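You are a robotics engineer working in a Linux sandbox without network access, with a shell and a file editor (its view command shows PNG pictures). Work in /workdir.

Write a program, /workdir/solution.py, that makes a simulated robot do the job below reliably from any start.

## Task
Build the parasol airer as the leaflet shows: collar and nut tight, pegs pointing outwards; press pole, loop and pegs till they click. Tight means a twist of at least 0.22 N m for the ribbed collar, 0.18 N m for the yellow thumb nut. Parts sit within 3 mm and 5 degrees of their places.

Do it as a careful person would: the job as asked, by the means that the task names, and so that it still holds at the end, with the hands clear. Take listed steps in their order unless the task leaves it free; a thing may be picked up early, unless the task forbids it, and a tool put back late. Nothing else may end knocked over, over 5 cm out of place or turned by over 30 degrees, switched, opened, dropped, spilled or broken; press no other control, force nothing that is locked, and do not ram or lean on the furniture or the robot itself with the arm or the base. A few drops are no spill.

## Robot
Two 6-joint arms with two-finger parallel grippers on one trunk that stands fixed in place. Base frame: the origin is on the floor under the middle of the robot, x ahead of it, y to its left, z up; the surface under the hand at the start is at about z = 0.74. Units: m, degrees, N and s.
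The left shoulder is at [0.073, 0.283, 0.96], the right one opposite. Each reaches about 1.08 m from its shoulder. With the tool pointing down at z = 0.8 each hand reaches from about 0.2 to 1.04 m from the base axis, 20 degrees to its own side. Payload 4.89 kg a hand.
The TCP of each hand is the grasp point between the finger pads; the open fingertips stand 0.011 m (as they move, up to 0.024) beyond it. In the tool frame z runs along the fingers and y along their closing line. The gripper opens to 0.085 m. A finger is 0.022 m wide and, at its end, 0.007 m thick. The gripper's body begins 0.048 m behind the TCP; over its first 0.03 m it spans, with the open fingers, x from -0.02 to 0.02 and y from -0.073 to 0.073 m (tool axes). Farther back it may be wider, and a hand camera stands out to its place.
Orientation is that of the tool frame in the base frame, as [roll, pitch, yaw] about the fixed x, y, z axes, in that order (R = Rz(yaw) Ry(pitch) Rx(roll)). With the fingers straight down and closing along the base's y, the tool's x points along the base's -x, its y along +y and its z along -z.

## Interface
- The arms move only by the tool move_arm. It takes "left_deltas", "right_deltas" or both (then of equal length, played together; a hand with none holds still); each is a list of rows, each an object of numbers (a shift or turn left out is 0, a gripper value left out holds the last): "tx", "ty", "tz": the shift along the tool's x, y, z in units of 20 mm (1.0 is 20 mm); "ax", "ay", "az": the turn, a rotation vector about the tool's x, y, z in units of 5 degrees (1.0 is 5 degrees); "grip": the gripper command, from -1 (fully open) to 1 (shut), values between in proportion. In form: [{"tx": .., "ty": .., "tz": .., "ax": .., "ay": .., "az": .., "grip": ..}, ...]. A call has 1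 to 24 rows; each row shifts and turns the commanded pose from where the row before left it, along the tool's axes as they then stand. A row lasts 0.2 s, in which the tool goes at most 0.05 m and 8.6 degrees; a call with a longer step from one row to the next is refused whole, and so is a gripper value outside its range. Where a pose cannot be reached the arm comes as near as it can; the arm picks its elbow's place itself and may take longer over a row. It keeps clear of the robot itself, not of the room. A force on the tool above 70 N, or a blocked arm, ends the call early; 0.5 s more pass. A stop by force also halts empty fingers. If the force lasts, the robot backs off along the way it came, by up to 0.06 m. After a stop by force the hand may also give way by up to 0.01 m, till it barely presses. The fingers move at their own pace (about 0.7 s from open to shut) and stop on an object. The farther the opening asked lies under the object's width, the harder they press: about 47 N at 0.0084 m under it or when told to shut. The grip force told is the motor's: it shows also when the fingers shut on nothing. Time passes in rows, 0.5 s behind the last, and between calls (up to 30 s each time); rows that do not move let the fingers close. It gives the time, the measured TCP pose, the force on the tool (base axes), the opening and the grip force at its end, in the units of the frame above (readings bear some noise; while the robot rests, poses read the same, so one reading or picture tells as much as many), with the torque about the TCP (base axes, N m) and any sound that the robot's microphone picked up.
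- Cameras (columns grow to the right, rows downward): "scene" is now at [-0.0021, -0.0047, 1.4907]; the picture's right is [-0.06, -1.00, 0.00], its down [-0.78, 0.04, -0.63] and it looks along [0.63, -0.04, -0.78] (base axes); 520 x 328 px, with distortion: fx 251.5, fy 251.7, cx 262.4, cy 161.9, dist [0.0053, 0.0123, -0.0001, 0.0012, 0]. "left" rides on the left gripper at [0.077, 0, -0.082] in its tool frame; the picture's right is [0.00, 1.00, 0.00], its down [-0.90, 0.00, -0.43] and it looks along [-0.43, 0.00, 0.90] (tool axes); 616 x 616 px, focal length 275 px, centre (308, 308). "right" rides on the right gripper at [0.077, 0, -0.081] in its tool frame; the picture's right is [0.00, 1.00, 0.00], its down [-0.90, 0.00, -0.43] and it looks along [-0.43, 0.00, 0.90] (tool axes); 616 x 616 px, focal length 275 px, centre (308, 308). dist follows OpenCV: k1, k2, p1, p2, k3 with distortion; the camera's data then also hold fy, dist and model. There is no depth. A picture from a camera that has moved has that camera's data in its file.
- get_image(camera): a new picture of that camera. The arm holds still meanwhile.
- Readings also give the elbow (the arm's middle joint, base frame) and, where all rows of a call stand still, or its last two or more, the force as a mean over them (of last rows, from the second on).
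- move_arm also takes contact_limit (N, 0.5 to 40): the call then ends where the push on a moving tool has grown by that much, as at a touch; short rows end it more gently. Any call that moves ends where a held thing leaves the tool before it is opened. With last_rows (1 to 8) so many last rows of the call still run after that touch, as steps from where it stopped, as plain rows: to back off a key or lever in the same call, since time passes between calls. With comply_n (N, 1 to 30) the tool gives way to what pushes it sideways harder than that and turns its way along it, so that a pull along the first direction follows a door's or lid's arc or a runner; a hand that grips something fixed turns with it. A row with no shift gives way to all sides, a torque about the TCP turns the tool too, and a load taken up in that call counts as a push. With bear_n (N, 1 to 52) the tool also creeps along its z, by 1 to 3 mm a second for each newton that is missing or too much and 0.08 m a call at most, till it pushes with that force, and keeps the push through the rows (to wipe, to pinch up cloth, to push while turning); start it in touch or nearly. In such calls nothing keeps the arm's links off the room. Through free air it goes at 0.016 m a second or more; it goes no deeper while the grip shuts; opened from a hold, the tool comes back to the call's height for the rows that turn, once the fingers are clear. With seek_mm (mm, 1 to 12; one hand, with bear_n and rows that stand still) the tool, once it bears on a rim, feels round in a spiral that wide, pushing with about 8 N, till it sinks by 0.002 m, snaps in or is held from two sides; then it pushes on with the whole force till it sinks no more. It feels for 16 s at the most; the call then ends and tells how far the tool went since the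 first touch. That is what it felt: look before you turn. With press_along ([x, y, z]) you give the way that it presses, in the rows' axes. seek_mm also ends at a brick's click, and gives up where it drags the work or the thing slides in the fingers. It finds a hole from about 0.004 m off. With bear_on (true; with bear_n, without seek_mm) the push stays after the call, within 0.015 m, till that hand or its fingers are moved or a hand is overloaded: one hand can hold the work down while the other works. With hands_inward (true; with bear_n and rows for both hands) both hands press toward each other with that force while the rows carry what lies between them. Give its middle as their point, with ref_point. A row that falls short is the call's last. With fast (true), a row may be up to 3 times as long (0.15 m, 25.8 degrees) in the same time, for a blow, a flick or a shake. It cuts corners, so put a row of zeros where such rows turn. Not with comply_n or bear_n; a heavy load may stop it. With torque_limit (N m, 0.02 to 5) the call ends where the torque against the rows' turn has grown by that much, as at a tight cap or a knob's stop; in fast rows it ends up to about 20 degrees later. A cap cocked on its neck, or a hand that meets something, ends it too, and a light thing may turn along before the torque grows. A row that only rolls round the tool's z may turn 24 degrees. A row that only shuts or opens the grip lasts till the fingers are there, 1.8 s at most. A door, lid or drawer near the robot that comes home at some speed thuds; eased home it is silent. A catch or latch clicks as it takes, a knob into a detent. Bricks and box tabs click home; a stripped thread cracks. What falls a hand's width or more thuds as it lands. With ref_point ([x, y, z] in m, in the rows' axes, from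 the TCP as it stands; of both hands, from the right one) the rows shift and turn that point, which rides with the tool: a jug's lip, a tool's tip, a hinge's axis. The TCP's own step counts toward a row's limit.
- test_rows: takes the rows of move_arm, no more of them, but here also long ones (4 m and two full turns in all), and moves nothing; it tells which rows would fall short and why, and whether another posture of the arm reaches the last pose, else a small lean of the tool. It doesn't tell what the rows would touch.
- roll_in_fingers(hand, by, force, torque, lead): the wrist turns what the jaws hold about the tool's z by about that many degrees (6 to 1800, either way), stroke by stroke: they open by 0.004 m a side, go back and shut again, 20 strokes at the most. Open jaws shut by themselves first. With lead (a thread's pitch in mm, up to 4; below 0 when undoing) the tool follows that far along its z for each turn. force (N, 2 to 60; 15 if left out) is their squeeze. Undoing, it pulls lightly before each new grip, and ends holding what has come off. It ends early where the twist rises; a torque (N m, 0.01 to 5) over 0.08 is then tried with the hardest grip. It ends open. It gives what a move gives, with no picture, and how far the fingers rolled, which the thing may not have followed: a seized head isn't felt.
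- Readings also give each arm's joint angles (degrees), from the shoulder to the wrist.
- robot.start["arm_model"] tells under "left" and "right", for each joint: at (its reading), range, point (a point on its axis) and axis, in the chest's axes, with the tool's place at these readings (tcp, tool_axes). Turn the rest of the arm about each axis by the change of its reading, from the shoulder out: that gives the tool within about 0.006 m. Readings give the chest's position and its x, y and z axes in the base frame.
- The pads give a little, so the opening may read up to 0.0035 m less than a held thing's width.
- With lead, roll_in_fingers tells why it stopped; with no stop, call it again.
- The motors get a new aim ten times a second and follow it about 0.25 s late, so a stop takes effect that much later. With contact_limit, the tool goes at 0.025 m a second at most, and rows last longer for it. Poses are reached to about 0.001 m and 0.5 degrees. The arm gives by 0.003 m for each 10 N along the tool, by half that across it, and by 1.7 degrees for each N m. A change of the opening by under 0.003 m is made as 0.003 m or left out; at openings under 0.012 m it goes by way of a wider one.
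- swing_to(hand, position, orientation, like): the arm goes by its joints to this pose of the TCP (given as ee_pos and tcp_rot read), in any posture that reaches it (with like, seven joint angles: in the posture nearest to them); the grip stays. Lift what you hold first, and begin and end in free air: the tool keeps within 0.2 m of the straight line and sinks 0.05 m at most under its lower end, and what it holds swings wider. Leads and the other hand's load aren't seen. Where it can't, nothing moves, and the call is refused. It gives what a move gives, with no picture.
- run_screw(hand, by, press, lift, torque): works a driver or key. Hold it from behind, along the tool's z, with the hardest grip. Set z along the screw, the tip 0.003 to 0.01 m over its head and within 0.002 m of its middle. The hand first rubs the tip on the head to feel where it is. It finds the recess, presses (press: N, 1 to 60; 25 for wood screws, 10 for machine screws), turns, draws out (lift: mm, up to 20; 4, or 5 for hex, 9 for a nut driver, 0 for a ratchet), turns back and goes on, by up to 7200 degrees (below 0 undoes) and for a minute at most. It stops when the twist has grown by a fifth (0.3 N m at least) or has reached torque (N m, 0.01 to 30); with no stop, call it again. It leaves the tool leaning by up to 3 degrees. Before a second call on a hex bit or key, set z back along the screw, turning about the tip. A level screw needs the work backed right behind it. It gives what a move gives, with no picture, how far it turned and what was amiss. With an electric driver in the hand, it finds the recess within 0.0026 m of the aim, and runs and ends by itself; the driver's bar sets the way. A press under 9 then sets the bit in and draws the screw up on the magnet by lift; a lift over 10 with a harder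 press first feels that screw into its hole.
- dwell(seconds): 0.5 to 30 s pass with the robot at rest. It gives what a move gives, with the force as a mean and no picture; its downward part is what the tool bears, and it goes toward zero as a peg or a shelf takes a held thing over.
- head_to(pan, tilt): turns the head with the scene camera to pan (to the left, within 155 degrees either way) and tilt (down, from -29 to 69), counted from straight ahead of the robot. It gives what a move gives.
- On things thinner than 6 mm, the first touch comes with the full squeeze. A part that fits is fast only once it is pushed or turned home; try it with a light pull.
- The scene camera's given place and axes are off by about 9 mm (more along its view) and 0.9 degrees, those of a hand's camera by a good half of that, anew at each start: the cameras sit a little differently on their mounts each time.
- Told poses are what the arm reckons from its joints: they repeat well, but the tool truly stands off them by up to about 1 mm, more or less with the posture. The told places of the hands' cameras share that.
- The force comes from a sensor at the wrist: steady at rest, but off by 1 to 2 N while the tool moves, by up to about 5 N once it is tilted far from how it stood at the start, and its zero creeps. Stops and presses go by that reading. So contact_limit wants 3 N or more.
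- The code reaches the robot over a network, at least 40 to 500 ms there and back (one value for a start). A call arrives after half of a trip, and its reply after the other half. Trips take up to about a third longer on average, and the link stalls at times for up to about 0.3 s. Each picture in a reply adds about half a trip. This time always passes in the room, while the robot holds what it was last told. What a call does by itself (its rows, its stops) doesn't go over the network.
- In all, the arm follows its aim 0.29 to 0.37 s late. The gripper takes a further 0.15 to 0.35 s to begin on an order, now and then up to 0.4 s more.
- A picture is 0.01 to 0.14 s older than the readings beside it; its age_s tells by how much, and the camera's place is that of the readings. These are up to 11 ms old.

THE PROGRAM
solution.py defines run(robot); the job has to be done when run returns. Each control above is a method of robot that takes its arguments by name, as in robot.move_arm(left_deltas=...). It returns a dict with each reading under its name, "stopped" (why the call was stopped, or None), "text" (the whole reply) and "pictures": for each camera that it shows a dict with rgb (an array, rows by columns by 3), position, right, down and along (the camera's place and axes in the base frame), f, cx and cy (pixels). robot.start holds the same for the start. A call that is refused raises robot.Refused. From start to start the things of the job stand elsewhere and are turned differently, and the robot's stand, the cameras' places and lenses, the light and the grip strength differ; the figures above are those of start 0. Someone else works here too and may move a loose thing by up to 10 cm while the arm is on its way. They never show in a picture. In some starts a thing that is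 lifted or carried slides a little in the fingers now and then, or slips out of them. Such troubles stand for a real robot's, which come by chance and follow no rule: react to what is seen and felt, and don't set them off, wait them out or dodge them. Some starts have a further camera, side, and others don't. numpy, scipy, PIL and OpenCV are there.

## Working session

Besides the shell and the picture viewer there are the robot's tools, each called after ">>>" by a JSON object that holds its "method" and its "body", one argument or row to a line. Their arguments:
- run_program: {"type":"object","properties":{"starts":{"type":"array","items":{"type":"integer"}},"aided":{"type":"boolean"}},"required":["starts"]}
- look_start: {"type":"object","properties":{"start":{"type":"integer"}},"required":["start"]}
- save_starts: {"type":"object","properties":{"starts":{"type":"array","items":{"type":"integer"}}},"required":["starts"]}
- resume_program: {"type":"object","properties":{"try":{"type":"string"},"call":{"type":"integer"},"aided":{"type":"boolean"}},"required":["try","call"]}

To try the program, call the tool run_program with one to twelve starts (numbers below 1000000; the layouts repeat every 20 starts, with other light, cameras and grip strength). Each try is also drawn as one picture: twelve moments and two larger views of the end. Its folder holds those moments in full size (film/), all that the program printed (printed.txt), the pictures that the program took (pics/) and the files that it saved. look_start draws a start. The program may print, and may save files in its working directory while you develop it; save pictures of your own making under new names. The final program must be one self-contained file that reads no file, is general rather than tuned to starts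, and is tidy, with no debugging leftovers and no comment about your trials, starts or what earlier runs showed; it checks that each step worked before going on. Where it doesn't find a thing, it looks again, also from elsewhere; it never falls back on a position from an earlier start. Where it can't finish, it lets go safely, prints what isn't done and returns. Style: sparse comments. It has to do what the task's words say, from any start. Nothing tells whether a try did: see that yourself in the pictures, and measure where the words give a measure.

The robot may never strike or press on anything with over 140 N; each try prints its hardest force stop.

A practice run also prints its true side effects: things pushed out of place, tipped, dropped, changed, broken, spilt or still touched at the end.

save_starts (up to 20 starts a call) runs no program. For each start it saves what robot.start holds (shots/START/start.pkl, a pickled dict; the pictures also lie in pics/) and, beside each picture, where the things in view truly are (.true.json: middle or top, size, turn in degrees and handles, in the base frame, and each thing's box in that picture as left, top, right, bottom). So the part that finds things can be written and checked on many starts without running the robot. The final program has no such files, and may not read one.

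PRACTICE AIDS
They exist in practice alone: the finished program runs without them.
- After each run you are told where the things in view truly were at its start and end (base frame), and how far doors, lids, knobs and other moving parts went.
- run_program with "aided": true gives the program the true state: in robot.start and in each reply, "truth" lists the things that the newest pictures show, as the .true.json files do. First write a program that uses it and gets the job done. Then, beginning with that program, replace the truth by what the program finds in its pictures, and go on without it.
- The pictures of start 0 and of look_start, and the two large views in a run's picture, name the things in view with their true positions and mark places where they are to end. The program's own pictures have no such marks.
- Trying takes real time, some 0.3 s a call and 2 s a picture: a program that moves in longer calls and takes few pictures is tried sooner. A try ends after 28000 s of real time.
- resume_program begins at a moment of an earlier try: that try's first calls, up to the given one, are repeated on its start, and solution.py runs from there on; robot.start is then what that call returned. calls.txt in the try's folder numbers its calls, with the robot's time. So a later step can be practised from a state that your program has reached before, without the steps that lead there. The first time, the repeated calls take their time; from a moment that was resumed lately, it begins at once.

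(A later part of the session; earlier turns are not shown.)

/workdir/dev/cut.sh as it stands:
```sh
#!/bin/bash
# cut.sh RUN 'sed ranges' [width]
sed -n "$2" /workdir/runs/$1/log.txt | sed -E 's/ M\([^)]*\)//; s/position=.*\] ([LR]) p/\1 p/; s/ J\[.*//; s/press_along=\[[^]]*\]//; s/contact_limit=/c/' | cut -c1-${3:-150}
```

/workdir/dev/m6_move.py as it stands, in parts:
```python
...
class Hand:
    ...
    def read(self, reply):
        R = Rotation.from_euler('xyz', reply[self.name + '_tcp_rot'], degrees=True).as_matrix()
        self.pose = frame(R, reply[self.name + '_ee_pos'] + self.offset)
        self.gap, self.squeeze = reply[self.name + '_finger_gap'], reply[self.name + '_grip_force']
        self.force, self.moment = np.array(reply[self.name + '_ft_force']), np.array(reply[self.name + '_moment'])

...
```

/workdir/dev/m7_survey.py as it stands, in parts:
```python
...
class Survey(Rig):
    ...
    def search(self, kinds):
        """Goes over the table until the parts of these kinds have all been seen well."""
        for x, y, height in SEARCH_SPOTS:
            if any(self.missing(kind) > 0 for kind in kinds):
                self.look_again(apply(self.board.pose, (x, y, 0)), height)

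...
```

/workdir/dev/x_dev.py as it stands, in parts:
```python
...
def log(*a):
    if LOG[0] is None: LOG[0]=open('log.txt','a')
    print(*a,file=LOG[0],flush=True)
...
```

```bash
cd /workdir; dev/cut.sh 028_start44 '878,930p' 190 | grep -v '^again'; ls runs/028_start44 | grep -v -E '^(v_|o_|ck_)'; sed -n '1282,1330p' runs/028_start44/log.txt | grep -v '^#' | cut -c1-150
```

```text
#782 t1964 n6  L p(-26.1 290.0 177.4) e(0.2 -0.6 0.9) 0.0 F(0 2 0) g27.3/0 
#783 t1967 n9  L p(-98.7 420.6 269.8) e(1.4 0.7 -0.2) 0.3 F(-1 0 -1) g27.3/0 
#784 t1971 n17  R p(-139.2 84.6 246.9) e(0.5 -0.1 0.6) 0.1 F(0 1 -0) g13.2/44 
#786 t1974 n3  R p(-110.5 66.0 236.5) e(-0.5 -0.1 0.2) 0.1 F(0 0 -0) g13.2/44 
held peg (-0.8 0.0 1.7) (-0.0 -0.7 -0.6) 0.61 48
goal (1.5 0.3 -0.1) (0.0 -0.0 -0.1) 0.63 115
#788 t1977 n2  R p(-108.3 65.8 233.2) e(-0.3 -0.2 0.2) 0.3 F(-0 0 0) g13.2/44 
#789 t1979 n9 c7 R p(-108.1 66.4 221.5) e(-0.1 0.4 10.5) 0.3 F(0 -0 2) g13.2/44 row 7 (right hand): TOUCH
#790 t1981 swing_to R p(-108.2 66.3 221.8) e(-0.2 0.3 10.8) 0.3 F(1 -0 1) g13.2/44 
height 5.8 (-0.2 0.4)
height 5.8 (-0.2 0.4)
height 5.8 (-0.2 0.4)
height 5.8 (-0.2 0.4)
#791 t1982 n2  R p(-108.0 66.6 220.9) e(0.1 0.2 2.4) 0.0 F(-0 -0 5) g13.2/44 
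#793 t1984 n2  R p(-108.2 66.8 220.3) e(-0.1 0.4 4.8) 0.1 F(-0 -0 9) g13.2/43
#795 t1986 n2  R p(-108.3 67.1 218.7) e(-0.2 0.7 6.2) 0.2 F(-1 -0 13) g13.2/44
#797 t1988 n2  R p(-108.4 66.8 217.8) e(-0.3 0.4 8.3) 0.3 F(-1 1 17) g13.2/44
#799 t1990 n2  R p(-108.2 67.1 216.6) e(-0.1 0.7 10.1) 0.4 F(-1 1 21) g13.2/44
#801 t1992 n2  R p(-108.0 67.4 215.5) e(0.1 1.0 12.0) 0.3 F(-4 2 25) g13.2/43
#803 t1994 n2  R p(-108.1 67.5 212.2) e(0.0 1.1 11.7) 0.4 F(-5 2 25) g13.2/44
#805 t1996 n2  R p(-108.2 67.7 211.5) e(-0.1 1.3 14.0) 0.6 F(-3 3 28) g13.2/44
#807 t1998 n2  R p(-107.7 67.9 210.1) e(0.4 1.5 15.6) 0.5 F(-5 3 31) g13.2/44
#809 t2000 n2  R p(-107.8 67.7 207.3) e(0.3 1.3 15.8) 0.6 F(-3 2 32) g13.2/44
#810 t2002 swing_to R p(-107.4 67.3 209.8) e(0.7 0.9 18.3) 0.5 F(1 -1 7) g13.2/43 
held peg (-2.6 -0.3 -1.9) (2.1 0.9 -0.2) 0.61 34
height -4.3 (-0.9 3.4)
#813 t2006 n1  R p(-107.2 67.2 210.8) e(0.6 -0.5 3.5) 0.2 F(1 0 0) g23.1/0
#814 t2008 n5  R p(-108.5 67.1 261.0) e(-0.1 -0.2 0.2) 0.0 F(0 0 -0) g23.1/0 
after peg (0.5 -1.5 -0.8) (-0.6 1.2 -0.5) 0.62 96
== checkpoint 815 call 815
#816 t2011 n1  R p(-108.5 67.1 260.9) e(-0.1 -0.2 0.1) 0.0 F(0 1 -0) g0.0/31 
#817 t2014 n10  R p(-108.8 65.1 278.4) e(-0.2 0.4 0.4) 0.3 F(0 0 0) g0.0/31 
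#818 t2018 n12 c10 R p(-108.1 64.6 228.3) e(0.0 0.2 0.3) 0.3 F(0 0 0) g0.0/31 
#819 t2020 n2  R p(-108.4 64.7 225.0) e(-0.3 0.3 -0.0) 0.3 F(0 -0 1) g0.0/32 
#820 t2021 n2  R p(-108.5 64.8 223.3) e(-0.4 0.4 1.3) 0.2 F(-1 1 3) g0.0/34 
#822 t2023 n2  R p(-108.2 65.1 222.3) e(-0.1 0.7 3.3) 0.1 F(-1 -0 7) g0.0/34
#824 t2025 n2  R p(-108.3 65.0 221.8) e(-0.2 0.6 5.8) 0.3 F(-2 2 12) g0.0/34
#826 t2027 n2  R p(-108.7 65.0 221.3) e(-0.6 0.6 8.3) 0.4 F(-3 1 16) g0.0/34
#828 t2029 n2  R p(-108.5 65.7 220.9) e(-0.4 1.3 10.9) 0.6 F(-4 1 22) g0.0/33
#830 t2031 n2  R p(-108.3 66.2 220.5) e(-0.2 1.8 13.5) 0.7 F(-4 1 25) g0.0/34
#832 t2033 n2  R p(-108.6 66.2 219.6) e(-0.5 1.8 15.6) 0.9 F(-4 3 32) g0.0/34
#834 t2035 n2  R p(-108.4 66.5 219.2) e(-0.3 2.1 18.2) 0.8 F(-7 3 36) g0.0/34
#836 t2037 n2  R p(-108.1 67.2 218.5) e(0.0 2.8 20.5) 1.1 F(-7 2 42) g0.0/34
#838 t2039 n2  R p(-108.0 67.5 218.1) e(0.1 3.1 23.1) 1.3 F(-7 4 45) g0.0/34
#840 t2041 n2  R p(-108.2 67.7 218.0) e(-0.1 3.3 26.0) 1.3 F(-10 4 51) g0.0/34
#841 t2043 swing_to R p(-107.2 67.3 221.6) e(0.9 2.9 29.6) 1.8 F(2 -1 7) g0.0/34 
#842 t2045 n5  R p(-109.5 67.2 271.9) e(-0.4 0.2 0.3) 0.0 F(1 0 1) g0.0/32 
#843 t2047 n3  R p(-67.1 65.4 278.7) e(-0.5 0.1 0.4) 0.1 F(-0 0 0) g0.0/32 
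#844 t2049 n1  R p(-66.8 65.5 278.4) e(-0.2 0.2 0.1) 0.1 F(-0 0 0) g85.3/0 
#846 t2052 n5  R p(-128.6 76.2 286.9) e(-0.1 -0.1 0.4) 0.3 F(0 1 1) g85.3/0 
#848 t2056 n7  R p(-113.2 81.3 287.1) e(-0.2 -0.3 0.2) 0.2 F(-1 1 0) g85.3/0 
after peg (-0.9 -4.2 0.4) (0.0 0.2 -0.2) 0.64 391
TROUBLE Trouble('the peg did not stay in its place') 
calls.txt
film
film.png
log.txt
pics
printed.txt
solution.py
goal (1.2 -1.8 0.1) (0.0 -0.0 -1.7) 0.56 66
height 10.5 (-2.1 -0.5)
height 10.5 (-2.1 -0.5)
height 5.1 (1.4 -0.2)
height 5.1 (1.4 -0.2)
height -0.4 (1.7 -0.2)
== checkpoint 1223 call 1223
urgent []
plan peg (-110.4 59.9 193.6) (1.2 -9.3 177.2) left 0.49 w8 o24 (-126.4 61.3 223.6) (-178.8 0.0 177.4) | left -1.08 w8 o24 (-150.0 183.7 90.3) (180.0 9
pre peg (0.9 2.7 -0.0) (-0.7 -1.2 -2.1) 0.47 169
airer (-1.9 2.4 -0.0) (-0.0 -0.0 -1.1) 0.41 2263
again peg (-149.9 162.9 63.3) (0.0 -0.1 90.0) 0.50 -> 0.01 seen 781 moved 0.2
found peg ['(-150.3 104.8 6.1) (2.4 -72.2 87.8) 0.43']
== checkpoint 1244 call 1244
urgent [('peg', '(-150 132 8)')]
plan peg (-150.3 104.8 6.1) (2.4 -72.2 87.8) left 1.91 w16 o32 (-154.7 159.0 35.5) (167.7 0.0 90.1) | left 0.54 w16 o30 (-87.1 -213.9 134.0) (177.0 36
pre peg (-0.3 0.4 0.0) (-0.0 0.3 -0.2) 0.55 228
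```

```bash
cd /workdir; cat dev/m3_parts.py; sed -n 1,60p dev/m8_grasp.py
```

```text
from m2_shape import *


# ---------------------------------------------------------------- the kit (mm; z is up when a part is fitted)

SIDEWAYS = frame(np.column_stack([Y, Z, X]))


def knob(r_hole, r, height, spacing):
    return Shape(spacing).tube(r_hole, r, 0, height).done()


def make_hub():
    s = Shape(1.8).rod(28.7, 0, 22.2).outline(hexagon(16.6), 22.2, 1, hole=True).outline(hexagon(16.6), 0, -1, hole=True)
    for k in range(6):
        s.outline(oblong(13.8, 24.7, -3.8, 3.8), 22.2, 1, turn(Z, 60 * k), hole=True)
    return s.done()


def make_nut():
    s = Shape(1.5).prism(circle(14.4, 10), 0, 14.2).rim(4.6, 14.2, 1, hole=True).rim(4.6, 0, -1, hole=True)
    for k in range(10):
        s.prism([*circle(14.4, 10)[:2], circle(15.8, 10, 18)[0]], 0, 14.2, turn(Z, 36 * k))
    return s.done()


def make_loop():
    s = Shape(1.5).rod(8.7, 0, 15).rim(4.6, 0, -1, hole=True)
    for k in range(16):
        T = shift(0, 0, 29.5) @ turn(Y, 22.5 * k) @ shift(14.4, 0, 0)
        s.solid(circle(2.9, 8), -3.2, 3.2, T).flank(2.9, -2.4, 2.4, T)
    return s.done()


def make_arm():
    tip = shift(108, 0, 0)
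    s = Shape().box(-5, 108, -5, 5, 0, 11.5).rod(7, 0, 11.5, tip).rod(3, 11.5, 21, tip)
    return s.prism([(-5, 0), (5, 0), (5, -15.5), (3.6, -17), (-3.6, -17), (-5, -15.5)], -3.5, 3.5, turn(X, 90)).done()


def make_peg():
    s = Shape().rod(6.8, 0, 12).rim(3.2, 12, 1, hole=True).rim(3.2, 0, -1, hole=True)
    s.box(4, 22.5, -3.9, 3.9, 2.8, 12).box(18.8, 21.2, -1.2, 1.2, -33, 2.8)
    for side in (1, -1):
        for leg in ([(15, -5.8), (12.4, -5.3), (0.5, -42), (7.2, -36)],
                    [(0.5, -42), (7.2, -36), (7.2, -52.4), (2.7, -63), (0.5, -63)]):
            s.prism(np.array(leg) * [side, 1], 13.7, 26.3, SIDEWAYS)
    return s.done()


def make_racks():
    """What is fixed on the board, about the middle of the foot."""
    s = Shape(3)
    for x in (-30.8, -9, 67.6):
        s.box(x, x + 10, 162, 371.4, 0, 18.8)
    s.box(-105.7, -93.8, 145.4, 384, 62, 71.2).box(-105.7, -93.8, 145.4, 153, 0, 62).box(-105.7, -93.8, 376.4, 384, 0, 62)
    for k in range(6):
        s.rod(2.9, 71.2, 83.6, shift(-99.7, 169.6 + 38 * k, 0))
    for y, x in itertools.product((-14, 66), (-187, -152)):
        s.solid(oblong(x, x + 9, y, y + 10), 0, 20)
    s.rod(2.8, 0, 10, shift(-75, -168, 0))
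    s.rod(25, 0, 10, shift(-100, -345, 0)).rod(20, 10, 14, shift(-100, -345, 0))
    s.rod(15, 0, 7.5, shift(-168, -250, 0)).rod(3.2, 7.5, 15, shift(-168, -250, 0))
    return s.done()


SHAPES = dict(
    foot=Shape(2).rod(73.6, 0, 17).rod(20.4, 17, 47.4).outline(hexagon(16), 47.4, 1, turn(Z, 30), hole=True).done(),
    dish=Shape(3).tube(67.6, 71.2, 0, 19, 24).wall(21.6, 68.5, 0, 4).done(),
    gasket=knob(21.6, 28.7, 4.7, 2),
    collar=knob(21.6, 28.7, 15.8, 2),
    pole=Shape(2.5).prism(hexagon(16), 0, 160).rod(13.2, 130.3, 136.3).rod(3.6, 160, 205.3).done(),
    hub=make_hub(),
    arm=make_arm(),
    disc=Shape().rod(28.5, 0, 8.8).rim(4.5, 8.8, 1, hole=True).rim(4.5, 0, -1, hole=True).done(),
    nut=make_nut(),
    loop=make_loop(),
    peg=make_peg(),
    racks=make_racks(),
    leaflet=Shape(5).box(0, 3, -210, 210, 0, 310, turn(Y, 28.5)).solid(oblong(0, 130, -210, 210), 0, 2).done(),
    board=Shape(6).box(-203.4, 123.6, -388.3, 388.3, -9, 0).done(),
)
BOARD_EDGE = Shape(3).outline(oblong(-203.4, 123.6, -388.3, 388.3), 0, 1).edges
BOARD_EDGE = np.vstack(BOARD_EDGE)[:, :3]


# ---------------------------------------------------------------- the gripper

OPEN = 0.085
GRIPPERS = {}


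def fingertip(gap):
    """How far the fingertips stand beyond the tool point at this opening."""
    return np.sqrt(0.0575 ** 2 - (0.037 - (0.0854 - gap) / 2) ** 2) - 0.033


def gripper(gap):
    key = round(gap / MM)
    if key not in GRIPPERS:
        g, tip = key / 2, fingertip(key * MM) / MM
        crank = np.arcsin(37 / 57.5) - np.arcsin((g - 5.7) / 57.5) - 0.13
        y, z = 30.6 + 31.8 * np.cos(crank), -83 + 31.8 * np.sin(crank)
        s = Shape(5, -0.8)
        for side in (1, -1):
            for half, poly in ((11, oblong(g, g + 6.6, tip - 37.5, tip)),
                               (9.5, [(g + 6, tip - 5), (g + 11.5, tip - 6), (g + 13.5, tip - 38), (g + 6, tip - 38)]),
                               (16, [(g + 1, tip - 38), (g + 14, tip - 37), (g + 28, tip - 47), (g + 28, tip - 55), (g, tip - 48)]),
                               (20, [(g, tip - 46), (g + 29, tip - 50), (y + 8, z + 3), (y + 5, z - 7), (6, -80)])):
                s.prism(np.array(poly) * [side, 1], -half, half, SIDEWAYS)
        s.prism([(-18, -48), (18, -48), (41, -80), (41, -104), (-41, -104), (-41, -80)], -20, 20, SIDEWAYS)
        s.rod(41, -170, -100).box(-62, -30, -22, 22, -130, -84)
        GRIPPERS[key] = s.done()
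    return GRIPPERS[key]


def pad_edges(gap):
    """The edges that a hand's own camera sees on its open finger pads."""
    s, g = Shape(0.7).solid(oblong(-1, 1, -1, 1), -1, 1), gap / MM / 2
    for a, b in (((-10.65, g, -22), (-10.65, g, 6)), ((-7, g, 12.1), (7, g, 12.1)), ((11, g + 1.5, 8.9), (11, g + 5.5, 8.9)),
                 ((11, g + 1.45, -22), (11, g + 1.45, 7)), ((11, g + 2, -25.05), (11, g + 5.5, -25.05))):
        for side in (1, -1):
            s.edge(np.array(a) * [1, side, 1], np.array(b) * [1, side, 1], X, -X, np.eye(4))
    return s.done()


CAMERA_HOUSING = Shape(6).box(35, 104, -23, 23, -125, -70).done()
from m7_survey import *


# ---------------------------------------------------------------- ways to hold the parts

class Grasp:
    """The tool's pose in a part's axes, the part's width there, and what speaks against holding it so."""

    def __init__(self, pose, width, cost, clear=None):
        self.pose, self.width, self.cost, self.clear = pose, width, cost, clear

    def spares(self, shape):
        """Whether the pads alone touch the part."""
        if self.clear is None:
            P = apply(inv(self.pose), shape.points)
            self.clear = min(gripper(min(self.width + gap, OPEN)).distance(P).min() for gap in (0.005, 0.016)) > 1.5 * MM
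        return self.clear


def pinches(points, closing, width, depths, tilts=(0,), spins=(0,), cost=lambda point, tilt, camera: 0):
    """Grasps from above whose fingertips pass a point by a depth (mm), the approach tilted about the closing line."""
    grasps = []
    for point, tilt, depth, side, spin in itertools.product(points, tilts, depths, (1, -1), spins):
        z = rotvec(closing * np.radians(tilt)) @ -Z
        pose = axes(z, side * closing, np.array(point) * MM + z * (depth * MM - fingertip(width * MM)))
        grasps.append(Grasp(turn(Z, spin) @ pose, width * MM, 0.15 * depths.index(depth) + cost(point, tilt, pose[:3, 0]), True))
    return grasps


def across(width, height, depths, step=15):
    return pinches([(0, 0, height / 2)], Y, width, depths, spins=range(0, 180, step))


TILTS = (0, 20, -20, 40, -40)
FITTING = dict(
    dish=pinches([(0, 69.4, 12)], Y, 3.6, (6, 3), spins=range(0, 360, 15)),
    gasket=across(57.4, 4.7, (4.5, 1.2)), collar=across(58.5, 15.8, (5, 2)), hub=across(57.4, 22.2, (3, 0), 10),
    disc=across(57, 8.8, (3.4, 2)), nut=across(31.5, 14, (4.5, 2)),
    pole=pinches([(0, 0, z) for z in (60, 75, 90, 105)], X, 16, (6, 3, 0), (45, -45, 55, -55), (0, 60, 120),
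                 lambda point, tilt, camera: abs(point[2] - 100) / 40),
    arm=pinches([(x, 0, 5.75) for x in range(14, 95, 8)], Y, 10, (7, 4, 2), TILTS,
                cost=lambda point, tilt, camera: abs(point[0] - 18) / 40 + abs(tilt) / 60 + 0.8 * (camera[0] > 0)),
    peg=pinches([(3, 0, 6)], Y, 13.6, (4.5, 3), TILTS, cost=lambda point, tilt, camera: abs(tilt) / 60 + 0.5 * (camera[0] > 0)),
    loop=pinches([(0, 0, 29.5)], Y, 5.8, (12, 8, 4), TILTS[:3], cost=lambda point, tilt, camera: abs(tilt) / 15))


def found_grasps(thing):
    """Grasps on a part as it lies, wherever two opposite faces of it can meet the pads."""
    shape, upward, grasps = thing.shape, thing.pose[2, :3], []
    spins = (0, 90) if thing.kind in ('arm', 'peg') else (0, 60, 120) if thing.kind == 'pole' else range(0, 180, 30)
    for face, skew, tilt in itertools.product([Z] + [turn(Z, spin)[:3, 0] for spin in spins], (0, 13, -13, 26, -26), TILTS + (55, -55)):
        level = unit(cross(face, upward))
        closing = rotvec(level * np.radians(skew)) @ face
        if abs(face @ upward) > 0.9 or abs(closing @ upward) > 0.6:
            continue
        widest = 0.018 if thing.kind == 'peg' and abs(face[1]) > 0.5 else 0.078
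        T = axes(rotvec(closing * np.radians(tilt)) @ cross(closing, level), closing)
        Q = np.column_stack([shape.points @ T[:3, :3], shape.skin[:, 3:] @ face, shape.points @ face])
        for x in np.arange(Q[:, 0].min() - 0.001, Q[:, 0].max() + 0.001, max(0.003, np.ptp(Q[:, 0]) / 22)):
            slab = Q[np.abs(Q[:, 0] - x) < 0.012]
```

```bash
cd /workdir; cat > dev/t_pegstat.py <<'E'
import re,glob,sys
for f in sorted(glob.glob('/workdir/runs/02[3-9]_*/log.txt')+glob.glob('/workdir/runs/03*/log.txt')):
    if len(sys.argv)>1 and not any(a in f for a in sys.argv[1:]): continue
    L=open(f).read().split('\n'); out=[]
    for i,l in enumerate(L):
        if l.startswith('goal') and L[i-1].startswith('held peg'):
            j=i+1; hs=[]; snap=''; seek=''; F=0
            while j<len(L) and not L[j].startswith(('goal','==','TROUBLE')):
                if L[j].startswith('height') and (not hs or hs[-1]!=L[j][7:]): hs.append(L[j][7:])
                if 'snap' in L[j]: snap='SNAP'
                if 'seek_mm' in L[j]: seek='seek'
                m=re.search(r' F\(\S+ \S+ (\S+)\)',L[j])
                if m: F=max(F,float(m[1]))
                j+=1
            k=i
            while not L[k].startswith('plan'): k-=1
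            H='ho' if L[k].count('|')>1 else 'di'
            g=l.split(); h=L[i-1].split()
            out.append('%5d %s %s held %s %s/%s goal %s %s/%s | %s %s %s F%.0f'%(i,H,L[k].split('|')[-1].split()[0][0],' '.join(h[2:5]),h[-2],h[-1],' '.join(g[1:3]),g[-2],g[-1],' > '.join(hs[:1]+hs[1:][-1:]),seek,snap,F))
    if out: print(f.split('/')[-2]); print('\n'.join(out))
E
python3 dev/t_pegstat.py
```

```text
023_start29
  785 di r held (-1.0 0.0 -0.3) 0.42/45 goal (-5.4 0.1 0.64/114 | 3.4 (-0.2 -0.8) > -3.3 (0.2 -1.2)  SNAP F20
  896 di r held (0.5 0.0 0.2) 0.49/42 goal (1.0 2.3 0.61/115 | 4.5 (-0.4 -0.7) > -2.3 (0.7 0.2)  SNAP F21
  927 di l held (0.4 0.0 0.4) 0.69/146 goal (1.6 1.8 0.66/72 | 5.5 (1.0 -0.6) > -3.6 (1.7 -2.3)  SNAP F25
  970 ho l held (-0.8 -0.0 -0.1) 0.70/43 goal (-0.4 2.2 0.68/111 | 3.9 (0.2 0.3) > -2.2 (1.0 -0.3)  SNAP F16
 1099 ho l held (0.4 0.0 2.5) 0.61/48 goal (-0.8 2.8 0.77/110 | 5.9 (0.2 -0.7) > -1.2 (2.3 -0.3)  SNAP F22
 1176 ho l held (-1.3 -0.0 1.1) 0.70/145 goal (-0.9 1.0 0.66/82 | 3.7 (0.4 -0.7) > -3.7 (0.2 -0.5)  SNAP F23
024_start30
  774 di r held (1.8 -0.0 -0.4) 0.62/44 goal (0.6 3.2 0.71/117 | 3.0 (-0.6 -0.3) > -2.9 (0.1 -0.5)  SNAP F15
  804 di l held (0.9 0.1 0.4) 0.73/154 goal (-1.0 2.2 0.70/75 | 3.6 (1.3 -0.9) > -4.2 (2.1 -2.8)  SNAP F18
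  835 di l held (-1.2 0.0 -0.5) 0.64/154 goal (-1.3 2.6 0.69/85 | 4.2 (0.1 0.4) > -2.6 (1.0 -0.1)  SNAP F17
  880 ho r held (2.0 0.3 2.4) 0.51/46 goal (1.0 5.8 0.65/103 | 7.8 (2.1 0.4) > -5.8 (3.7 1.7)   F37
 1009 ho l held (-1.5 -0.0 0.6) 0.48/45 goal (0.7 0.6 0.72/114 | 5.9 (0.6 -0.5) > -0.7 (1.8 -0.2)  SNAP F16
 1228 ho r held (2.2 -0.0 2.7) 0.57/46 goal (1.5 5.3 0.61/123 | 8.6 (2.9 -1.0) > -2.7 (1.8 0.4) seek SNAP F16
 1457 ho l held (2.8 -0.1 1.0) 0.54/52 goal (-0.7 -3.7 0.70/118 | 7.9 (1.1 -0.9) > 0.6 (1.8 -0.5)  SNAP F22
024_start32
  623 di r held (1.1 0.0 0.4) 0.63/43 goal (-1.9 2.7 0.71/117 | 4.9 (-0.1 0.5) > 0.7 (0.2 0.2)  SNAP F10
  651 di r held (-0.8 -0.1 -0.1) 0.67/45 goal (-1.3 3.8 0.69/117 | 5.5 (0.1 -0.7) > -2.1 (1.0 0.2)  SNAP F22
  697 ho r held (-1.6 0.0 -0.1) 0.69/147 goal (-1.7 3.4 0.66/72 | 6.9 (0.1 -0.4) > -1.1 (-0.4 0.1)  SNAP F20
  737 ho l held (-1.1 -0.0 1.8) 0.75/47 goal (-1.9 2.2 0.71/117 | 5.4 (0.1 -0.9) > -1.2 (1.1 -1.3)  SNAP F20
  783 ho r held (-0.1 0.0 -0.0) 0.54/40 goal (-2.1 4.1 0.57/104 | 7.0 (0.4 0.2) > -1.3 (1.0 0.6)  SNAP F25
  831 ho r held (-0.7 0.1 -0.2) 0.51/43 goal (-2.1 3.6 0.66/111 | 4.7 (0.1 0.4) > -1.3 (0.1 1.1)  SNAP F16
028_start41
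  560 di r held (-0.0 0.0 -0.0) 0.65/45 goal (-0.0 1.9 0.69/116 | 8.9 (0.4 0.9) > 5.7 (-0.1 -0.9) seek  F21
  581 di r held (0.1 -0.0 -0.0) 0.63/45 goal (-0.5 -1.3 0.68/113 | 8.8 (0.5 0.7) > 0.5 (2.6 -7.8) seek SNAP F24
  625 ho r held (-0.3 0.1 2.7) 0.63/150 goal (2.2 -2.1 0.61/80 | 3.4 (-0.7 0.3) > -2.2 (-0.7 0.3)  SNAP F14
  664 ho r held (0.1 -0.0 0.1) 0.59/44 goal (5.1 -3.0 0.61/113 | 6.9 (0.6 -0.1) > -1.3 (1.1 1.4)  SNAP F24
  742 ho l held (-0.9 -0.0 1.7) 0.53/47 goal (4.1 0.1 0.71/124 | 7.0 (0.4 -0.6) > 0.4 (0.8 -0.4)  SNAP F16
  785 ho r held (1.5 0.0 3.6) 0.64/97 goal (0.0 -2.8 0.63/71 | 4.8 (-0.5 -0.6) > -0.3 (0.4 -0.4)  SNAP F16
  847 ho l held (0.3 -0.1 0.7) 0.67/106 goal (2.5 -3.4 0.65/49 | 6.2 (-0.4 -0.1) > -1.8 (0.3 -0.5)  SNAP F26
028_start44
  621 di r held (0.1 -0.0 0.1) 0.61/43 goal (2.0 0.1 0.69/115 | 8.5 (0.3 0.8) > 2.4 (-0.9 -1.9) seek SNAP F17
  664 ho r held (-0.8 -0.1 1.9) 0.63/46 goal (3.3 -5.4 0.74/103 | 6.2 (0.0 0.0) > -1.9 (0.9 0.2)  SNAP F22
  707 ho l held (-2.1 -0.3 0.4) 0.46/45 goal (2.5 -1.5 0.58/118 | 8.3 (2.0 -0.2) > 0.0 (2.4 -1.3)  SNAP F22
  750 ho l held (-0.8 0.2 -0.4) 0.35/47 goal (-1.5 0.2 0.34/114 | 9.2 (0.4 0.1) > -0.8 (7.1 1.8) seek  F52
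  818 ho r held (-2.2 0.0 0.3) 0.51/50 goal (3.6 0.1 0.69/113 | 5.0 (-1.8 -0.4) > -0.4 (-0.9 -0.5)  SNAP F16
  882 ho r held (-0.8 0.0 1.7) 0.61/48 goal (1.5 0.3 0.63/115 | 5.8 (-0.2 0.4) > -4.3 (-0.9 3.4)   F32
 1075 ho r held (0.0 0.1 -0.1) 0.46/63 goal (-0.5 -0.1 0.22/118 |    F0
 1135 di l held (-1.2 0.1 1.8) 0.55/152 goal (0.5 2.5 0.21/82 |    F0
 1281 ho l held (-0.8 -0.2 2.0) 0.55/100 goal (1.2 -1.8 0.56/66 | 10.5 (-2.1 -0.5) > -0.4 (1.7 -0.2) seek SNAP F18
 1348 ho r held (-0.1 -0.7 1.4) 0.70/145 goal (-3.0 0.2 0.69/86 | 9.2 (2.6 -0.0) > -1.9 (-0.4 3.2) seek SNAP F24
028_start53
  653 ho r held (0.6 0.0 0.4) 0.59/49 goal (0.3 0.4 0.72/116 | 5.8 (0.3 0.6) > -0.3 (0.4 0.6)  SNAP F17
  693 ho r held (-0.3 -0.0 1.9) 0.66/49 goal (0.9 0.8 0.67/116 | 4.4 (0.6 -0.2) > -4.0 (1.5 -0.2)  SNAP F22
  735 ho l held (1.2 -0.0 2.5) 0.63/46 goal (0.7 -1.1 0.65/115 | 3.6 (-0.4 -0.6) > -3.5 (-0.1 -1.5)  SNAP F18
  777 ho r held (0.9 -0.1 2.0) 0.57/50 goal (-0.2 0.7 0.67/113 | 5.4 (2.1 0.6) > -1.9 (3.1 1.3)  SNAP F21
  819 ho r held (0.5 0.0 0.3) 0.64/48 goal (-0.1 0.9 0.60/117 | 5.2 (-0.0 0.1) > -2.1 (0.2 1.1)  SNAP F20
```

```bash
cd /workdir; cat dev/m4_see.py | sed -n 1,215p
```

```text
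from m3_parts import *


# ---------------------------------------------------------------- pictures

class Thing:
    """A shape at a pose; its riders are things that move with it, in its own axes."""

    def __init__(self, kind, pose, shape=None, riders=()):
        self.kind, self.pose, self.shape, self.riders = kind, pose, shape or SHAPES[kind], riders
        self.support = self.seen = self.merit = 0.0
        self.grasps, self.covered, self.home = None, {}, True

    @property
    def middle(self):
        return apply(self.pose, self.shape.middle)

    def at(self, pose):
        return Thing(self.kind, pose, self.shape, self.riders)

    def carrying(self, things):
        return Thing(self.kind, self.pose, self.shape, [t.at(inv(self.pose) @ t.pose) for t in things if t is not self])

    def distance(self, P):
        return self.shape.distance(apply(inv(self.pose), P))


def ramp(v, low, high):
    return np.clip((v - low) / (high - low), 0, 1)


def camera_axes(picture):
    u, _, vt = np.linalg.svd(np.column_stack([picture['right'], picture['down'], picture['along']]))
    return u @ vt


class View:
    """A picture, the pose that it was taken from, and the robot's own parts that stood in it."""

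    def __init__(self, picture, pose, blockers=()):
        self.rgb, self.f = np.ascontiguousarray(picture['rgb']), picture['f']
        self.centre = np.array([picture['cx'], picture['cy']]) - 0.5
        self.pose, self.blockers = pose, list(blockers)
        self.maps, self.grey = {}, None

    @property
    def eye(self):
        return self.pose[:3, 3]

    def project(self, P):
        q = (P - self.eye) @ self.pose[:3, :3]
        return q[..., :2] / np.maximum(q[..., 2:], 0.005) * self.f + self.centre

    def rays(self, uv):
        return unit(lifted((uv - self.centre) / self.f, 1)) @ self.pose[:3, :3].T

    def shows(self, P, blockers=()):
        uv = self.project(P)
        seen = np.all((uv > 4) & (uv < np.array(self.rgb.shape[1::-1]) - 5), 1) & ((P - self.eye) @ self.pose[:3, 2] > 0.03)
        if not seen.any():
            return seen
        middle = P[seen].mean(0)
        spread, ray = norm(P[seen] - middle).max(), middle - self.eye
        for thing in [*self.blockers, *blockers]:
            to = thing.middle - self.eye
            if norm(to - np.clip(to @ ray / (ray @ ray), 0, 1) * ray) < thing.shape.radius + spread:
                back = inv(thing.pose)
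                seen[seen] = ~thing.shape.hides(apply(back, P[seen]), apply(back, self.eye), thing.shape.shrink)
        return seen

    def covered(self, things, grow=1):
        mask = np.zeros(self.rgb.shape[:2], np.uint8)
        for thing in things:
            for corners in thing.shape.corners:
                P = apply(thing.pose, corners)
                if np.max((P - self.eye) @ self.pose[:3, 2]) > 0.01:
                    cv2.fillConvexPoly(mask, cv2.convexHull(np.int32(np.clip(self.project(P), -9000, 9000) + 0.5)), 1)
        return cv2.dilate(mask, np.ones((2 * grow + 1,) * 2, np.uint8)) > 0

    def onto(self, image, z, x0, y0, size, cell, border=0):
        """The image as it falls on a level plane; rows run along x, columns along y."""
        R = self.pose[:3, :3].T
        K = np.array([[self.f, 0, self.centre[0]], [0, self.f, self.centre[1]], [0, 0, 1]])
        H = K @ np.column_stack([R[:, 1] * cell, R[:, 0] * cell, R @ ([x0, y0, z] - self.eye)])
        return cv2.warpPerspective(image, H, size[::-1], flags=cv2.INTER_LINEAR | cv2.WARP_INVERSE_MAP, borderValue=border)


def sample(image, uv):
    uv = uv.astype(np.float32)
    return cv2.remap(image, uv[..., 0], uv[..., 1], cv2.INTER_LINEAR, borderMode=cv2.BORDER_REPLICATE).astype(np.float32)


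# ---------------------------------------------------------------- fitting shapes to edges

STEP = 0.7


def probe(view, thing, blockers, spread, pivot, limit, near=np.inf):
    """Edge strength across the thing's outline in a view, and how each sample moves with the thing's pose."""
    eye = apply(inv(thing.pose), view.eye)
    P, along, out = thing.shape.contour(eye)
    keep = np.flatnonzero(norm(apply(thing.pose, P) - pivot) < near)
    keep = keep[view.shows(apply(thing.pose, P[keep]), blockers)]
    stride = len(keep) // (2 * limit) + 1
    keep = keep[::stride]
    keep = keep[~thing.shape.hides(P[keep], eye)]
    R = thing.pose[:3, :3].T
    P, along, out = apply(thing.pose, P[keep]), along[keep] @ R, out[keep] @ R
    uv = view.project(P)
    d = view.project(P + 1e-4 * along) - uv
    depth = (P - view.eye) @ view.pose[:3, 2]
    weight = np.minimum(norm(d) * depth / (1e-4 * view.f), 1) * np.where(norm(out) > 0, 1, 0.4) * stride
    d = unit(d)
    n = d @ [[0, 1], [-1, 0]]
    n *= np.where(np.sum((view.project(P + 1e-4 * out) - uv) * n, 1) < 0, -1, 1)[:, None]
    G = np.column_stack([n * view.f, -np.sum(n * (uv - view.centre), 1)]) @ view.pose[:3, :3].T / depth[:, None]
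    J = np.column_stack([G, np.cross(P - pivot, G)]) @ spread
    return view, uv, n, d, J, weight, norm(out) > 0


def edge_peaks(probed, half, colour):
    view, uv, n, d, _, _, outline = probed
    line = uv[:, None] + n[:, None] * (STEP * np.arange(-half - 2, half + 3))[:, None]
    a, b, c = (sample(view.rgb, line + k * d[:, None]) for k in (-1.2, 0, 1.2))
    mean = (a + b + c) / 3
    across = norm(mean[:, 2:] - mean[:, :-2])
    lo, mid, hi = across[:, :-2], across[:, 1:-1], across[:, 2:]
    clean = np.maximum(mid - 0.6 * norm(c - a)[:, 2:-2] - 3, 0)
    strength = clean / (clean + 14) * ((mid > lo) & (mid >= hi))
    if colour:
        inside = sample(colour_map(view, colour), line[:, 2:-2] - 1.6 * n[:, None]) / 255
        strength *= np.where(outline[:, None], 0.3 + 0.7 * inside, 1)
    place = STEP * (np.arange(-half, half + 1) + 0.5 * np.clip((lo - hi) / np.minimum(lo - 2 * mid + hi, -1e-6), -1, 1))
    return strength, place


def slack(mm, degrees, basis=np.eye(4)):
    """A pose's uncertainty: shifts and turns, each one number or three along the axes of basis."""
    return np.kron(np.eye(2), basis[:3, :3]) * np.r_[np.ones(3) * mm * MM, np.radians(np.ones(3) * degrees)]


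def displaced(v, pivot):
    return shift(v[:3]) @ about(frame(rotvec(v[3:])), pivot)


def fit(views, thing, spread, blockers=(), colour=None, pivot=None, searches=2, limit=250, near=np.inf):
    """The thing, moved within its uncertainty until its edges (those near the pivot) lie on those in the views."""
    pivot = thing.middle if pivot is None else pivot
    random = np.random.default_rng(0)
    x, width = np.zeros(6), np.ones(6)
    for stage in range(searches + 2):
        pose = displaced(spread @ x, pivot) @ thing.pose
        group = [thing.at(pose)] + [t.at(pose @ t.pose) for t in thing.riders]
        probes = [probe(view, t, [*blockers, *(o for o in group if o is not t)], spread, pivot + spread[:3] @ x, limit, near)
                  for view in views for t in group if norm(t.middle - pivot) < near + t.shape.radius]
        probes = [p for p in probes if len(p[1]) > 3]
        if not probes:
            return thing.at(thing.pose)
        J, weight = (np.concatenate([p[k] for p in probes]) for k in (4, 5))
        doubt = np.sqrt(np.mean(np.sum((J * width) ** 2, 1)))
        half = int(np.clip(2.6 * doubt / STEP, 5, 60)) if stage < searches else 4
        strength, place = map(np.vstack, zip(*(edge_peaks(p, half, colour) for p in probes)))
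        if stage < searches:
            few = slice(None, None, len(J) // 300 + 1)
            x, width = x + shake(strength[few], J[few] / STEP, weight[few], x, width, random), width * 0.4
        else:
            dx = np.zeros(6)
            for scale in (1.4, 0.9, 0.6):
                miss = place - (J @ dx)[:, None]
                best = np.arange(len(J)), np.argmax(strength / (1 + (miss / scale) ** 2), 1)
                w = weight * strength[best] / (1 + (miss[best] / scale) ** 2) ** 2 * min(1, 150 / weight.sum())
                dx += np.linalg.solve(J.T @ (J * w[:, None]) + np.eye(6), J.T @ (w * miss[best]) - x - dx)
            x = x + dx
    found = thing.at(displaced(spread @ x, pivot) @ thing.pose)
    found.seen = weight.sum()
    found.support = np.sum(weight * strength[best] * np.exp(-0.5 * (miss[best] / 0.8) ** 2)) / found.seen
    return found


def best_fit(views, thing, spread, blockers=(), pivot=None, **options):
    """As fit, but also from starts well off to all sides; those have to fit clearly better."""
    pivot = thing.middle if pivot is None else pivot
    best = fit(views, thing, 0.5 * spread, blockers, pivot=pivot, **options)
    worth = best.support + 0.02
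    for x in np.vstack([np.zeros(6), 2 * np.eye(6), -2 * np.eye(6)]):
        start = thing.at(displaced(spread @ x, pivot) @ thing.pose)
        if not x.any() or norm(apply(start.pose, thing.shape.hull) - apply(thing.pose, thing.shape.hull)).max() > 1.5 * MM:
            found = fit(views, start, spread, blockers, pivot=pivot, **options)
            if found.support * min(1, found.seen / max(0.7 * best.seen, 1)) > worth:
                best, worth = found, found.support
    return best


def shake(strength, J, weight, x, width, random):
    """A random search for the small change of pose that puts most samples on edges."""
    half = strength.shape[1] // 2
    mean, cov = np.zeros(6), np.diag(width)
    start = np.arange(len(J))[:, None] * strength.shape[1]
    for _ in range(5):
        blur = np.clip(0.7 * np.sqrt(np.mean(np.sum((J @ cov) ** 2, 1))), 1.5, 6)
        span = np.arange(-int(blur), int(blur) + 1)
        soft = ndimage.grey_dilation(strength, structure=-0.8 * (span[None] / blur) ** 2) * weight[:, None]
        tries = mean + np.vstack([np.zeros(6), random.standard_normal((250, 6)) @ cov.T])
        at = np.clip(J @ tries.T + half + 0.5, 0, 2 * half).astype(int)
        score = soft.ravel()[start + at].sum(0) / weight.sum() - 0.003 * np.sum((tries + x) ** 2, 1)
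        order = np.argsort(-score)[:16]
        mean = tries[order[:4]].mean(0)
        cov = np.linalg.cholesky(np.cov(tries[order].T) + 0.08 * cov @ cov.T)
    return tries[order[0]]


def place_on_fingers(picture, mount, pads):
    """The camera's mount, shifted so that the finger pads lie where the picture shows them."""
    view = View(picture, mount)
    tries = [fit([view], pads.at(shift(k * 8 * MM * mount[:3, 2])), slack((4, 4, 5), 0.01, mount), searches=3) for k in (-1, 0, 1)]
```

```bash
cd /workdir; dev/cut.sh 028_start41 '561,606p' 250 | grep -v -E '^height|swing_to' | cut -c1-260; echo; dev/cut.sh 024_start30 '881,935p' 150 | grep -v -E '^height|swing_to'
```

```text
goal (-0.0 1.9 -0.0) (-0.0 0.0 -0.1) 0.69 116
#447 t1192 n3  R p(-4.2 -132.1 228.7) e(-0.1 0.4 -0.5) 0.3 F(-0 0 -0) g13.3/40 
#448 t1194 n9 c7 R p(-3.7 -131.5 221.0) e(0.4 1.0 13.8) 0.3 F(-1 1 0) g13.3/40 row 6 (right hand): TOUCH
#450 t1213 n2 bear_n=10  seek_mm=2.5 R p(-5.0 -133.9 217.9) e(-1.3 -2.4 -3.1) 0.7 F(-2 5 11) g13.3/40 the right tool went since the first touch: [-0.0013, -0.0023, -0.0026]
#453 t1216 n2  R p(-5.0 -133.6 218.4) e(0.0 0.3 3.5) 0.1 F(-2 0 8) g13.3/39
#455 t1217 n2  R p(-4.9 -133.7 218.2) e(0.1 0.2 6.3) 0.3 F(-2 0 12) g13.3/40
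#457 t1219 n2  R p(-4.7 -133.8 217.6) e(0.3 0.1 8.7) 0.4 F(-3 0 17) g13.3/40
#459 t1220 n2  R p(-4.6 -133.7 216.8) e(0.4 0.2 10.9) 0.4 F(-4 -1 21) g13.3/40
held peg (-0.1 0.1 -0.1) (-0.8 0.5 0.1) 0.62 41
#462 t1224 n5  R p(-4.7 -133.8 234.0) e(-0.1 -0.3 -0.0) 0.1 F(-0 0 -0) g13.3/40 
#463 t1226 n3  R p(-5.1 -167.3 244.7) e(-0.1 -0.1 0.6) 0.2 F(-1 1 -0) g13.3/40 
#465 t1228 n3  R p(-4.6 -132.5 234.0) e(-0.7 -0.3 -0.1) 0.2 F(-0 1 -1) g13.3/40 
held peg (0.1 -0.0 -0.0) (0.6 0.0 0.1) 0.63 45
goal (-0.5 -1.3 0.1) (-0.0 0.0 -0.5) 0.68 113
#467 t1230 n3  R p(-4.5 -133.7 228.9) e(0.1 -0.1 -0.2) 0.1 F(-0 0 0) g13.3/40 
#468 t1232 n9 c7 R p(-4.1 -132.9 220.8) e(0.5 0.7 13.7) 0.0 F(-1 1 0) g13.3/40 row 6 (right hand): TOUCH
#470 t1251 n2 bear_n=10  seek_mm=4 R p(-3.6 -144.1 217.1) e(0.5 -11.2 -3.7) 0.7 F(1 6 6) g13.3/40 the right tool went since the first touch: [0.0007, -0.0111, -0.0035]
#473 t1253 n2  R p(-3.1 -142.2 218.1) e(0.5 1.9 4.0) 0.4 F(-0 6 7) g13.3/39
#475 t1255 n2  R p(-3.0 -142.8 217.7) e(0.6 1.3 6.6) 0.5 F(-1 5 12) g13.3/40
#477 t1256 n2  R p(-3.1 -142.8 217.3) e(0.5 1.3 9.2) 0.6 F(-1 4 16) g13.3/40
#479 t1258 n2  R p(-2.6 -143.7 216.2) e(1.0 0.4 11.1) 0.6 F(-1 2 21) g13.3/40
#481 t1260 n2  R p(-2.5 -144.3 215.0) e(1.1 -0.2 12.9) 0.6 F(-2 1 24) g13.3/40
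#483 t1261 n2  R p(-2.3 -143.7 211.1) e(1.3 0.4 12.0) 0.5 F(-2 1 23) g13.3/40
#486 t1266 n1  R p(-2.3 -140.9 213.4) e(0.0 2.8 2.3) 0.0 F(-0 1 -0) g23.7/0
#487 t1268 n5  R p(-3.0 -141.9 263.2) e(0.1 0.2 -0.2) 0.1 F(-0 0 0) g23.7/0 
== checkpoint 487 call 487
urgent []
plan peg (-196.6 401.1 15.5) (82.0 -0.4 -143.8) left 0.21 w13 o29 (-192.4 361.7 34.5) (-179.6 0.0 126.2) | left 0.69 w13 o27 (-33.0 251.5 135.5) (-180.0 -41.0 -140.1) | right 0.73 w14 o28 (-87.0 228.5 164.5) (-139.0 -0.0 -50.1) | right 1.25 w14 o24 (
#488 t1274 n8  R p(-98.9 -420.2 269.6) e(0.3 -0.0 -0.4) 0.2 F(-0 1 -1) g23.7/0 
#489 t1276 n6  L p(-193.0 361.8 84.5) e(-0.2 0.2 0.0) 0.3 F(1 -0 -1) g15.9/0 

goal (1.0 5.8 0.0) (0.0 0.0 -0.3) 0.65 103
#763 t1759 n3  R p(-116.0 62.5 233.6) e(2.6 0.7 -0.3) 0.5 F(-0 -1 -0) g13.2/46 
#764 t1761 n9 c7 R p(-116.3 62.2 224.4) e(2.3 0.4 12.5) 0.5 F(-0 -0 3) g13.2/47 row 6 (right hand): TOUCH
#766 t1764 n2  R p(-116.4 62.4 223.9) e(-0.1 0.2 2.2) 0.1 F(-0 -0 5) g13.2/46 
#768 t1765 n2  R p(-116.3 62.4 223.3) e(0.0 0.2 4.6) 0.1 F(-1 -0 9) g13.2/47
#770 t1767 n2  R p(-116.5 62.4 222.8) e(-0.2 0.2 7.1) 0.3 F(-1 1 15) g13.2/46
#772 t1768 n2  R p(-116.8 62.7 222.4) e(-0.5 0.5 9.7) 0.4 F(-2 1 19) g13.2/47
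#774 t1770 n2  R p(-116.4 62.9 221.5) e(-0.1 0.7 11.8) 0.5 F(-2 0 23) g13.2/46
#776 t1771 n2  R p(-115.2 62.4 218.5) e(1.1 0.2 11.8) 0.5 F(0 -1 22) g13.2/47
#778 t1773 n2  R p(-115.3 62.7 216.2) e(1.0 0.5 12.5) 0.6 F(-0 -2 24) g13.2/47
#780 t1775 n2  R p(-115.3 63.0 214.7) e(1.0 0.8 14.0) 0.6 F(-1 -0 27) g13.2/47
#782 t1776 n2  R p(-115.9 63.3 212.5) e(0.4 1.1 14.8) 0.7 F(-2 0 27) g13.2/47
#784 t1778 n2  R p(-116.0 63.7 211.5) e(0.3 1.5 16.8) 0.8 F(-3 1 32) g13.2/47
#786 t1780 n2  R p(-116.3 63.9 210.9) e(0.0 1.7 19.2) 0.9 F(-3 1 36) g13.2/47
#788 t1781 n2  R p(-116.0 63.9 208.7) e(0.3 1.7 20.0) 1.1 F(-3 0 37) g13.2/47
#790 t1785 n1  R p(-115.1 63.2 212.2) e(0.2 -0.1 1.1) 0.1 F(-0 -0 -0) g23.9/0 
#791 t1787 n6  R p(-116.4 63.9 259.4) e(-0.3 0.9 -2.8) 0.0 F(-0 -0 -0) g23.9/0 
after peg (-0.0 -3.6 0.1) (-0.7 0.4 -0.5) 0.20 105
#793 t1791 n11  R p(-100.1 -419.7 268.0) e(0.2 0.3 -2.0) 0.3 F(-0 0 -0) g23.9/0 
#794 t1792 n3  R p(-100.1 -419.3 267.9) e(0.2 0.7 -2.1) 0.3 F(-0 0 -0) g23.9/0 
#795 t1795 n8  L p(-71.0 62.2 271.9) e(-0.3 -0.4 -0.7) 0.2 F(-1 -2 -1) g27.3/0 
#796 t1797 n1  L p(-71.0 62.5 272.0) e(-0.3 -0.1 -0.6) 0.3 F(-1 -2 -1) g85.3/0 
#798 t1800 n5  L p(-129.8 68.7 283.3) e(0.0 0.5 -0.6) 0.5 F(-0 -1 -1) g85.3/0 
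#800 t1802 n7  L p(-122.1 68.2 283.5) e(-0.1 0.4 -0.6) 0.3 F(-1 -2 -2) g85.3/0 
after peg (-0.4 -0.0 0.0) (0.0 0.0 -0.0) 0.14 400
TROUBLE Trouble('the peg did not stay in its place') 
== checkpoint 801 call 801
#802 t1806 n9  L p(-71.9 60.9 260.7) e(-0.4 0.3 -0.2) 0.2 F(-2 -2 -1) g85.3/0 
#804 t1808 n5  L p(-146.1 69.4 164.7) e(-0.0 -0.1 -0.2) 0.3 F(0 -1 -1) g85.3/0 
#806 t1811 n7  L p(-103.2 106.7 208.9) e(-0.3 0.6 -0.4) 0.3 F(-1 -2 -2) g85.3/0 
#808 t1816 n18  L p(-54.3 -30.2 295.3) e(-0.7 0.2 -0.6) 0.3 F(-1 -2 -1) g85.3/0 
#810 t1819 n7  L p(-153.2 5.3 207.5) e(-0.0 0.0 0.2) 0.4 F(-0 -1 -0) g85.3/0 
airer (0.9 -1.1 -0.0) (0.0 -0.0 0.1) 0.47 7087
found peg []
#812 t1826 n10  L p(-2.0 247.6 160.3) e(0.0 0.5 -0.8) 0.2 F(-1 -2 -1) g85.3/0 
#814 t1828 n5  L p(-71.0 287.1 164.1) e(0.1 -0.5 -0.8) 0.3 F(-0 -2 -1) g85.3/0 
#816 t1831 n7  L p(-32.3 283.3 165.1) e(0.0 -0.0 -0.9) 0.2 F(-2 -2 -1) g85.3/0 
#818 t1835 n15  L p(-38.5 206.5 208.4) e(-0.1 -0.7 -0.9) 0.2 F(-1 -1 -1) g85.3/0 
#820 t1838 n7  L p(-80.5 244.0 164.4) e(0.1 0.2 -0.5) 0.5 F(-0 -1 -0) g85.3/0 
airer (1.3 1.2 0.0) (0.0 -0.0 1.0) 0.55 2001
again peg (107.5 368.6 16.2) (80.9 0.2 -167.4) 0.51 -> 0.54 seen 762 moved 0.2
found peg []
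#822 t1843 n11  L p(-5.9 3.9 260.3) e(0.0 -0.4 -0.6) 0.1 F(-1 -2 -0) g85.3/0 
#824 t1845 n5  L p(-102.4 33.1 207.2) e(-0.5 0.4 -0.1) 0.4 F(-0 -1 -1) g85.3/0 
#826 t1848 n7  L p(-26.6 75.4 252.0) e(-0.2 -0.1 -0.6) 0.3 F(-1 -2 -2) g85.3/0 
#828 t1852 n11  L p(-91.2 -46.1 206.6) e(-0.1 -0.7 -0.7) 0.4 F(-0 -1 -0) g85.3/0 
#830 t1854 n5  L p(-128.6 -10.5 252.5) e(-0.3 -0.0 -0.1) 0.2 F(-0 -1 -1) g85.3/0 
airer (1.1 -1.0 -0.0) (0.0 -0.0 0.3) 0.42 8921
```

```bash
cd /workdir; ls runs/028_start44 | grep -E '^o_(77|78|81)'; cat dev/show.py dev/ld.py
```

```text
o_773_held_peg.jpg
o_778_take.jpg
o_778_take0.jpg
o_787_held_peg.jpg
o_787_hover_peg.jpg
o_811_held_peg.jpg
o_815_after_peg.jpg
#!/usr/bin/env python3
# show.py RUN [glob ...] : montage of the overlay pictures of a run
import sys,glob; from mont import mont; from PIL import Image
d=glob.glob('/workdir/runs/%s*'%sys.argv[1])[0]; F=sorted(sum([glob.glob(d+'/o_*%s*.jpg'%g) for g in (sys.argv[2:] or [''])],[]))[-20:]
n=len(F); cols=4 if n>6 else 3 if n>4 else max(n,1) if n<4 else 4
mont([Image.open(f) for f in F],cols if n<=12 else 5,scale=1 if n<=8 else .8 if n<=12 else .7); print(n)
import os,sys,glob; os.environ['OMP_NUM_THREADS']='1'; os.environ['OPENBLAS_NUM_THREADS']='1'
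exec(compile(open('/workdir/solution.py').read(),'solution.py','exec'),globals())
def V(run,name): return fetch(sorted(glob.glob('/workdir/runs/%s*/v_*%s*.pkl'%(run,name)))[0])
def montage(ims,path='/workdir/pics/a.png',cols=4):
    h,w=ims[0].shape[:2]; ims=list(ims)+[np.zeros_like(ims[0])]*(-len(ims)%cols if len(ims)>cols else 0); cols=min(cols,len(ims))
    cv2.imwrite(path,np.vstack([np.hstack(ims[k:k+cols]) for k in range(0,len(ims),cols)])[...,::-1])
```

```bash
cd /workdir/dev; python3 show.py 028_start44 778_take 787_held_peg 787_hover_peg 811_held_peg 815_after_peg
```

```text
6
```

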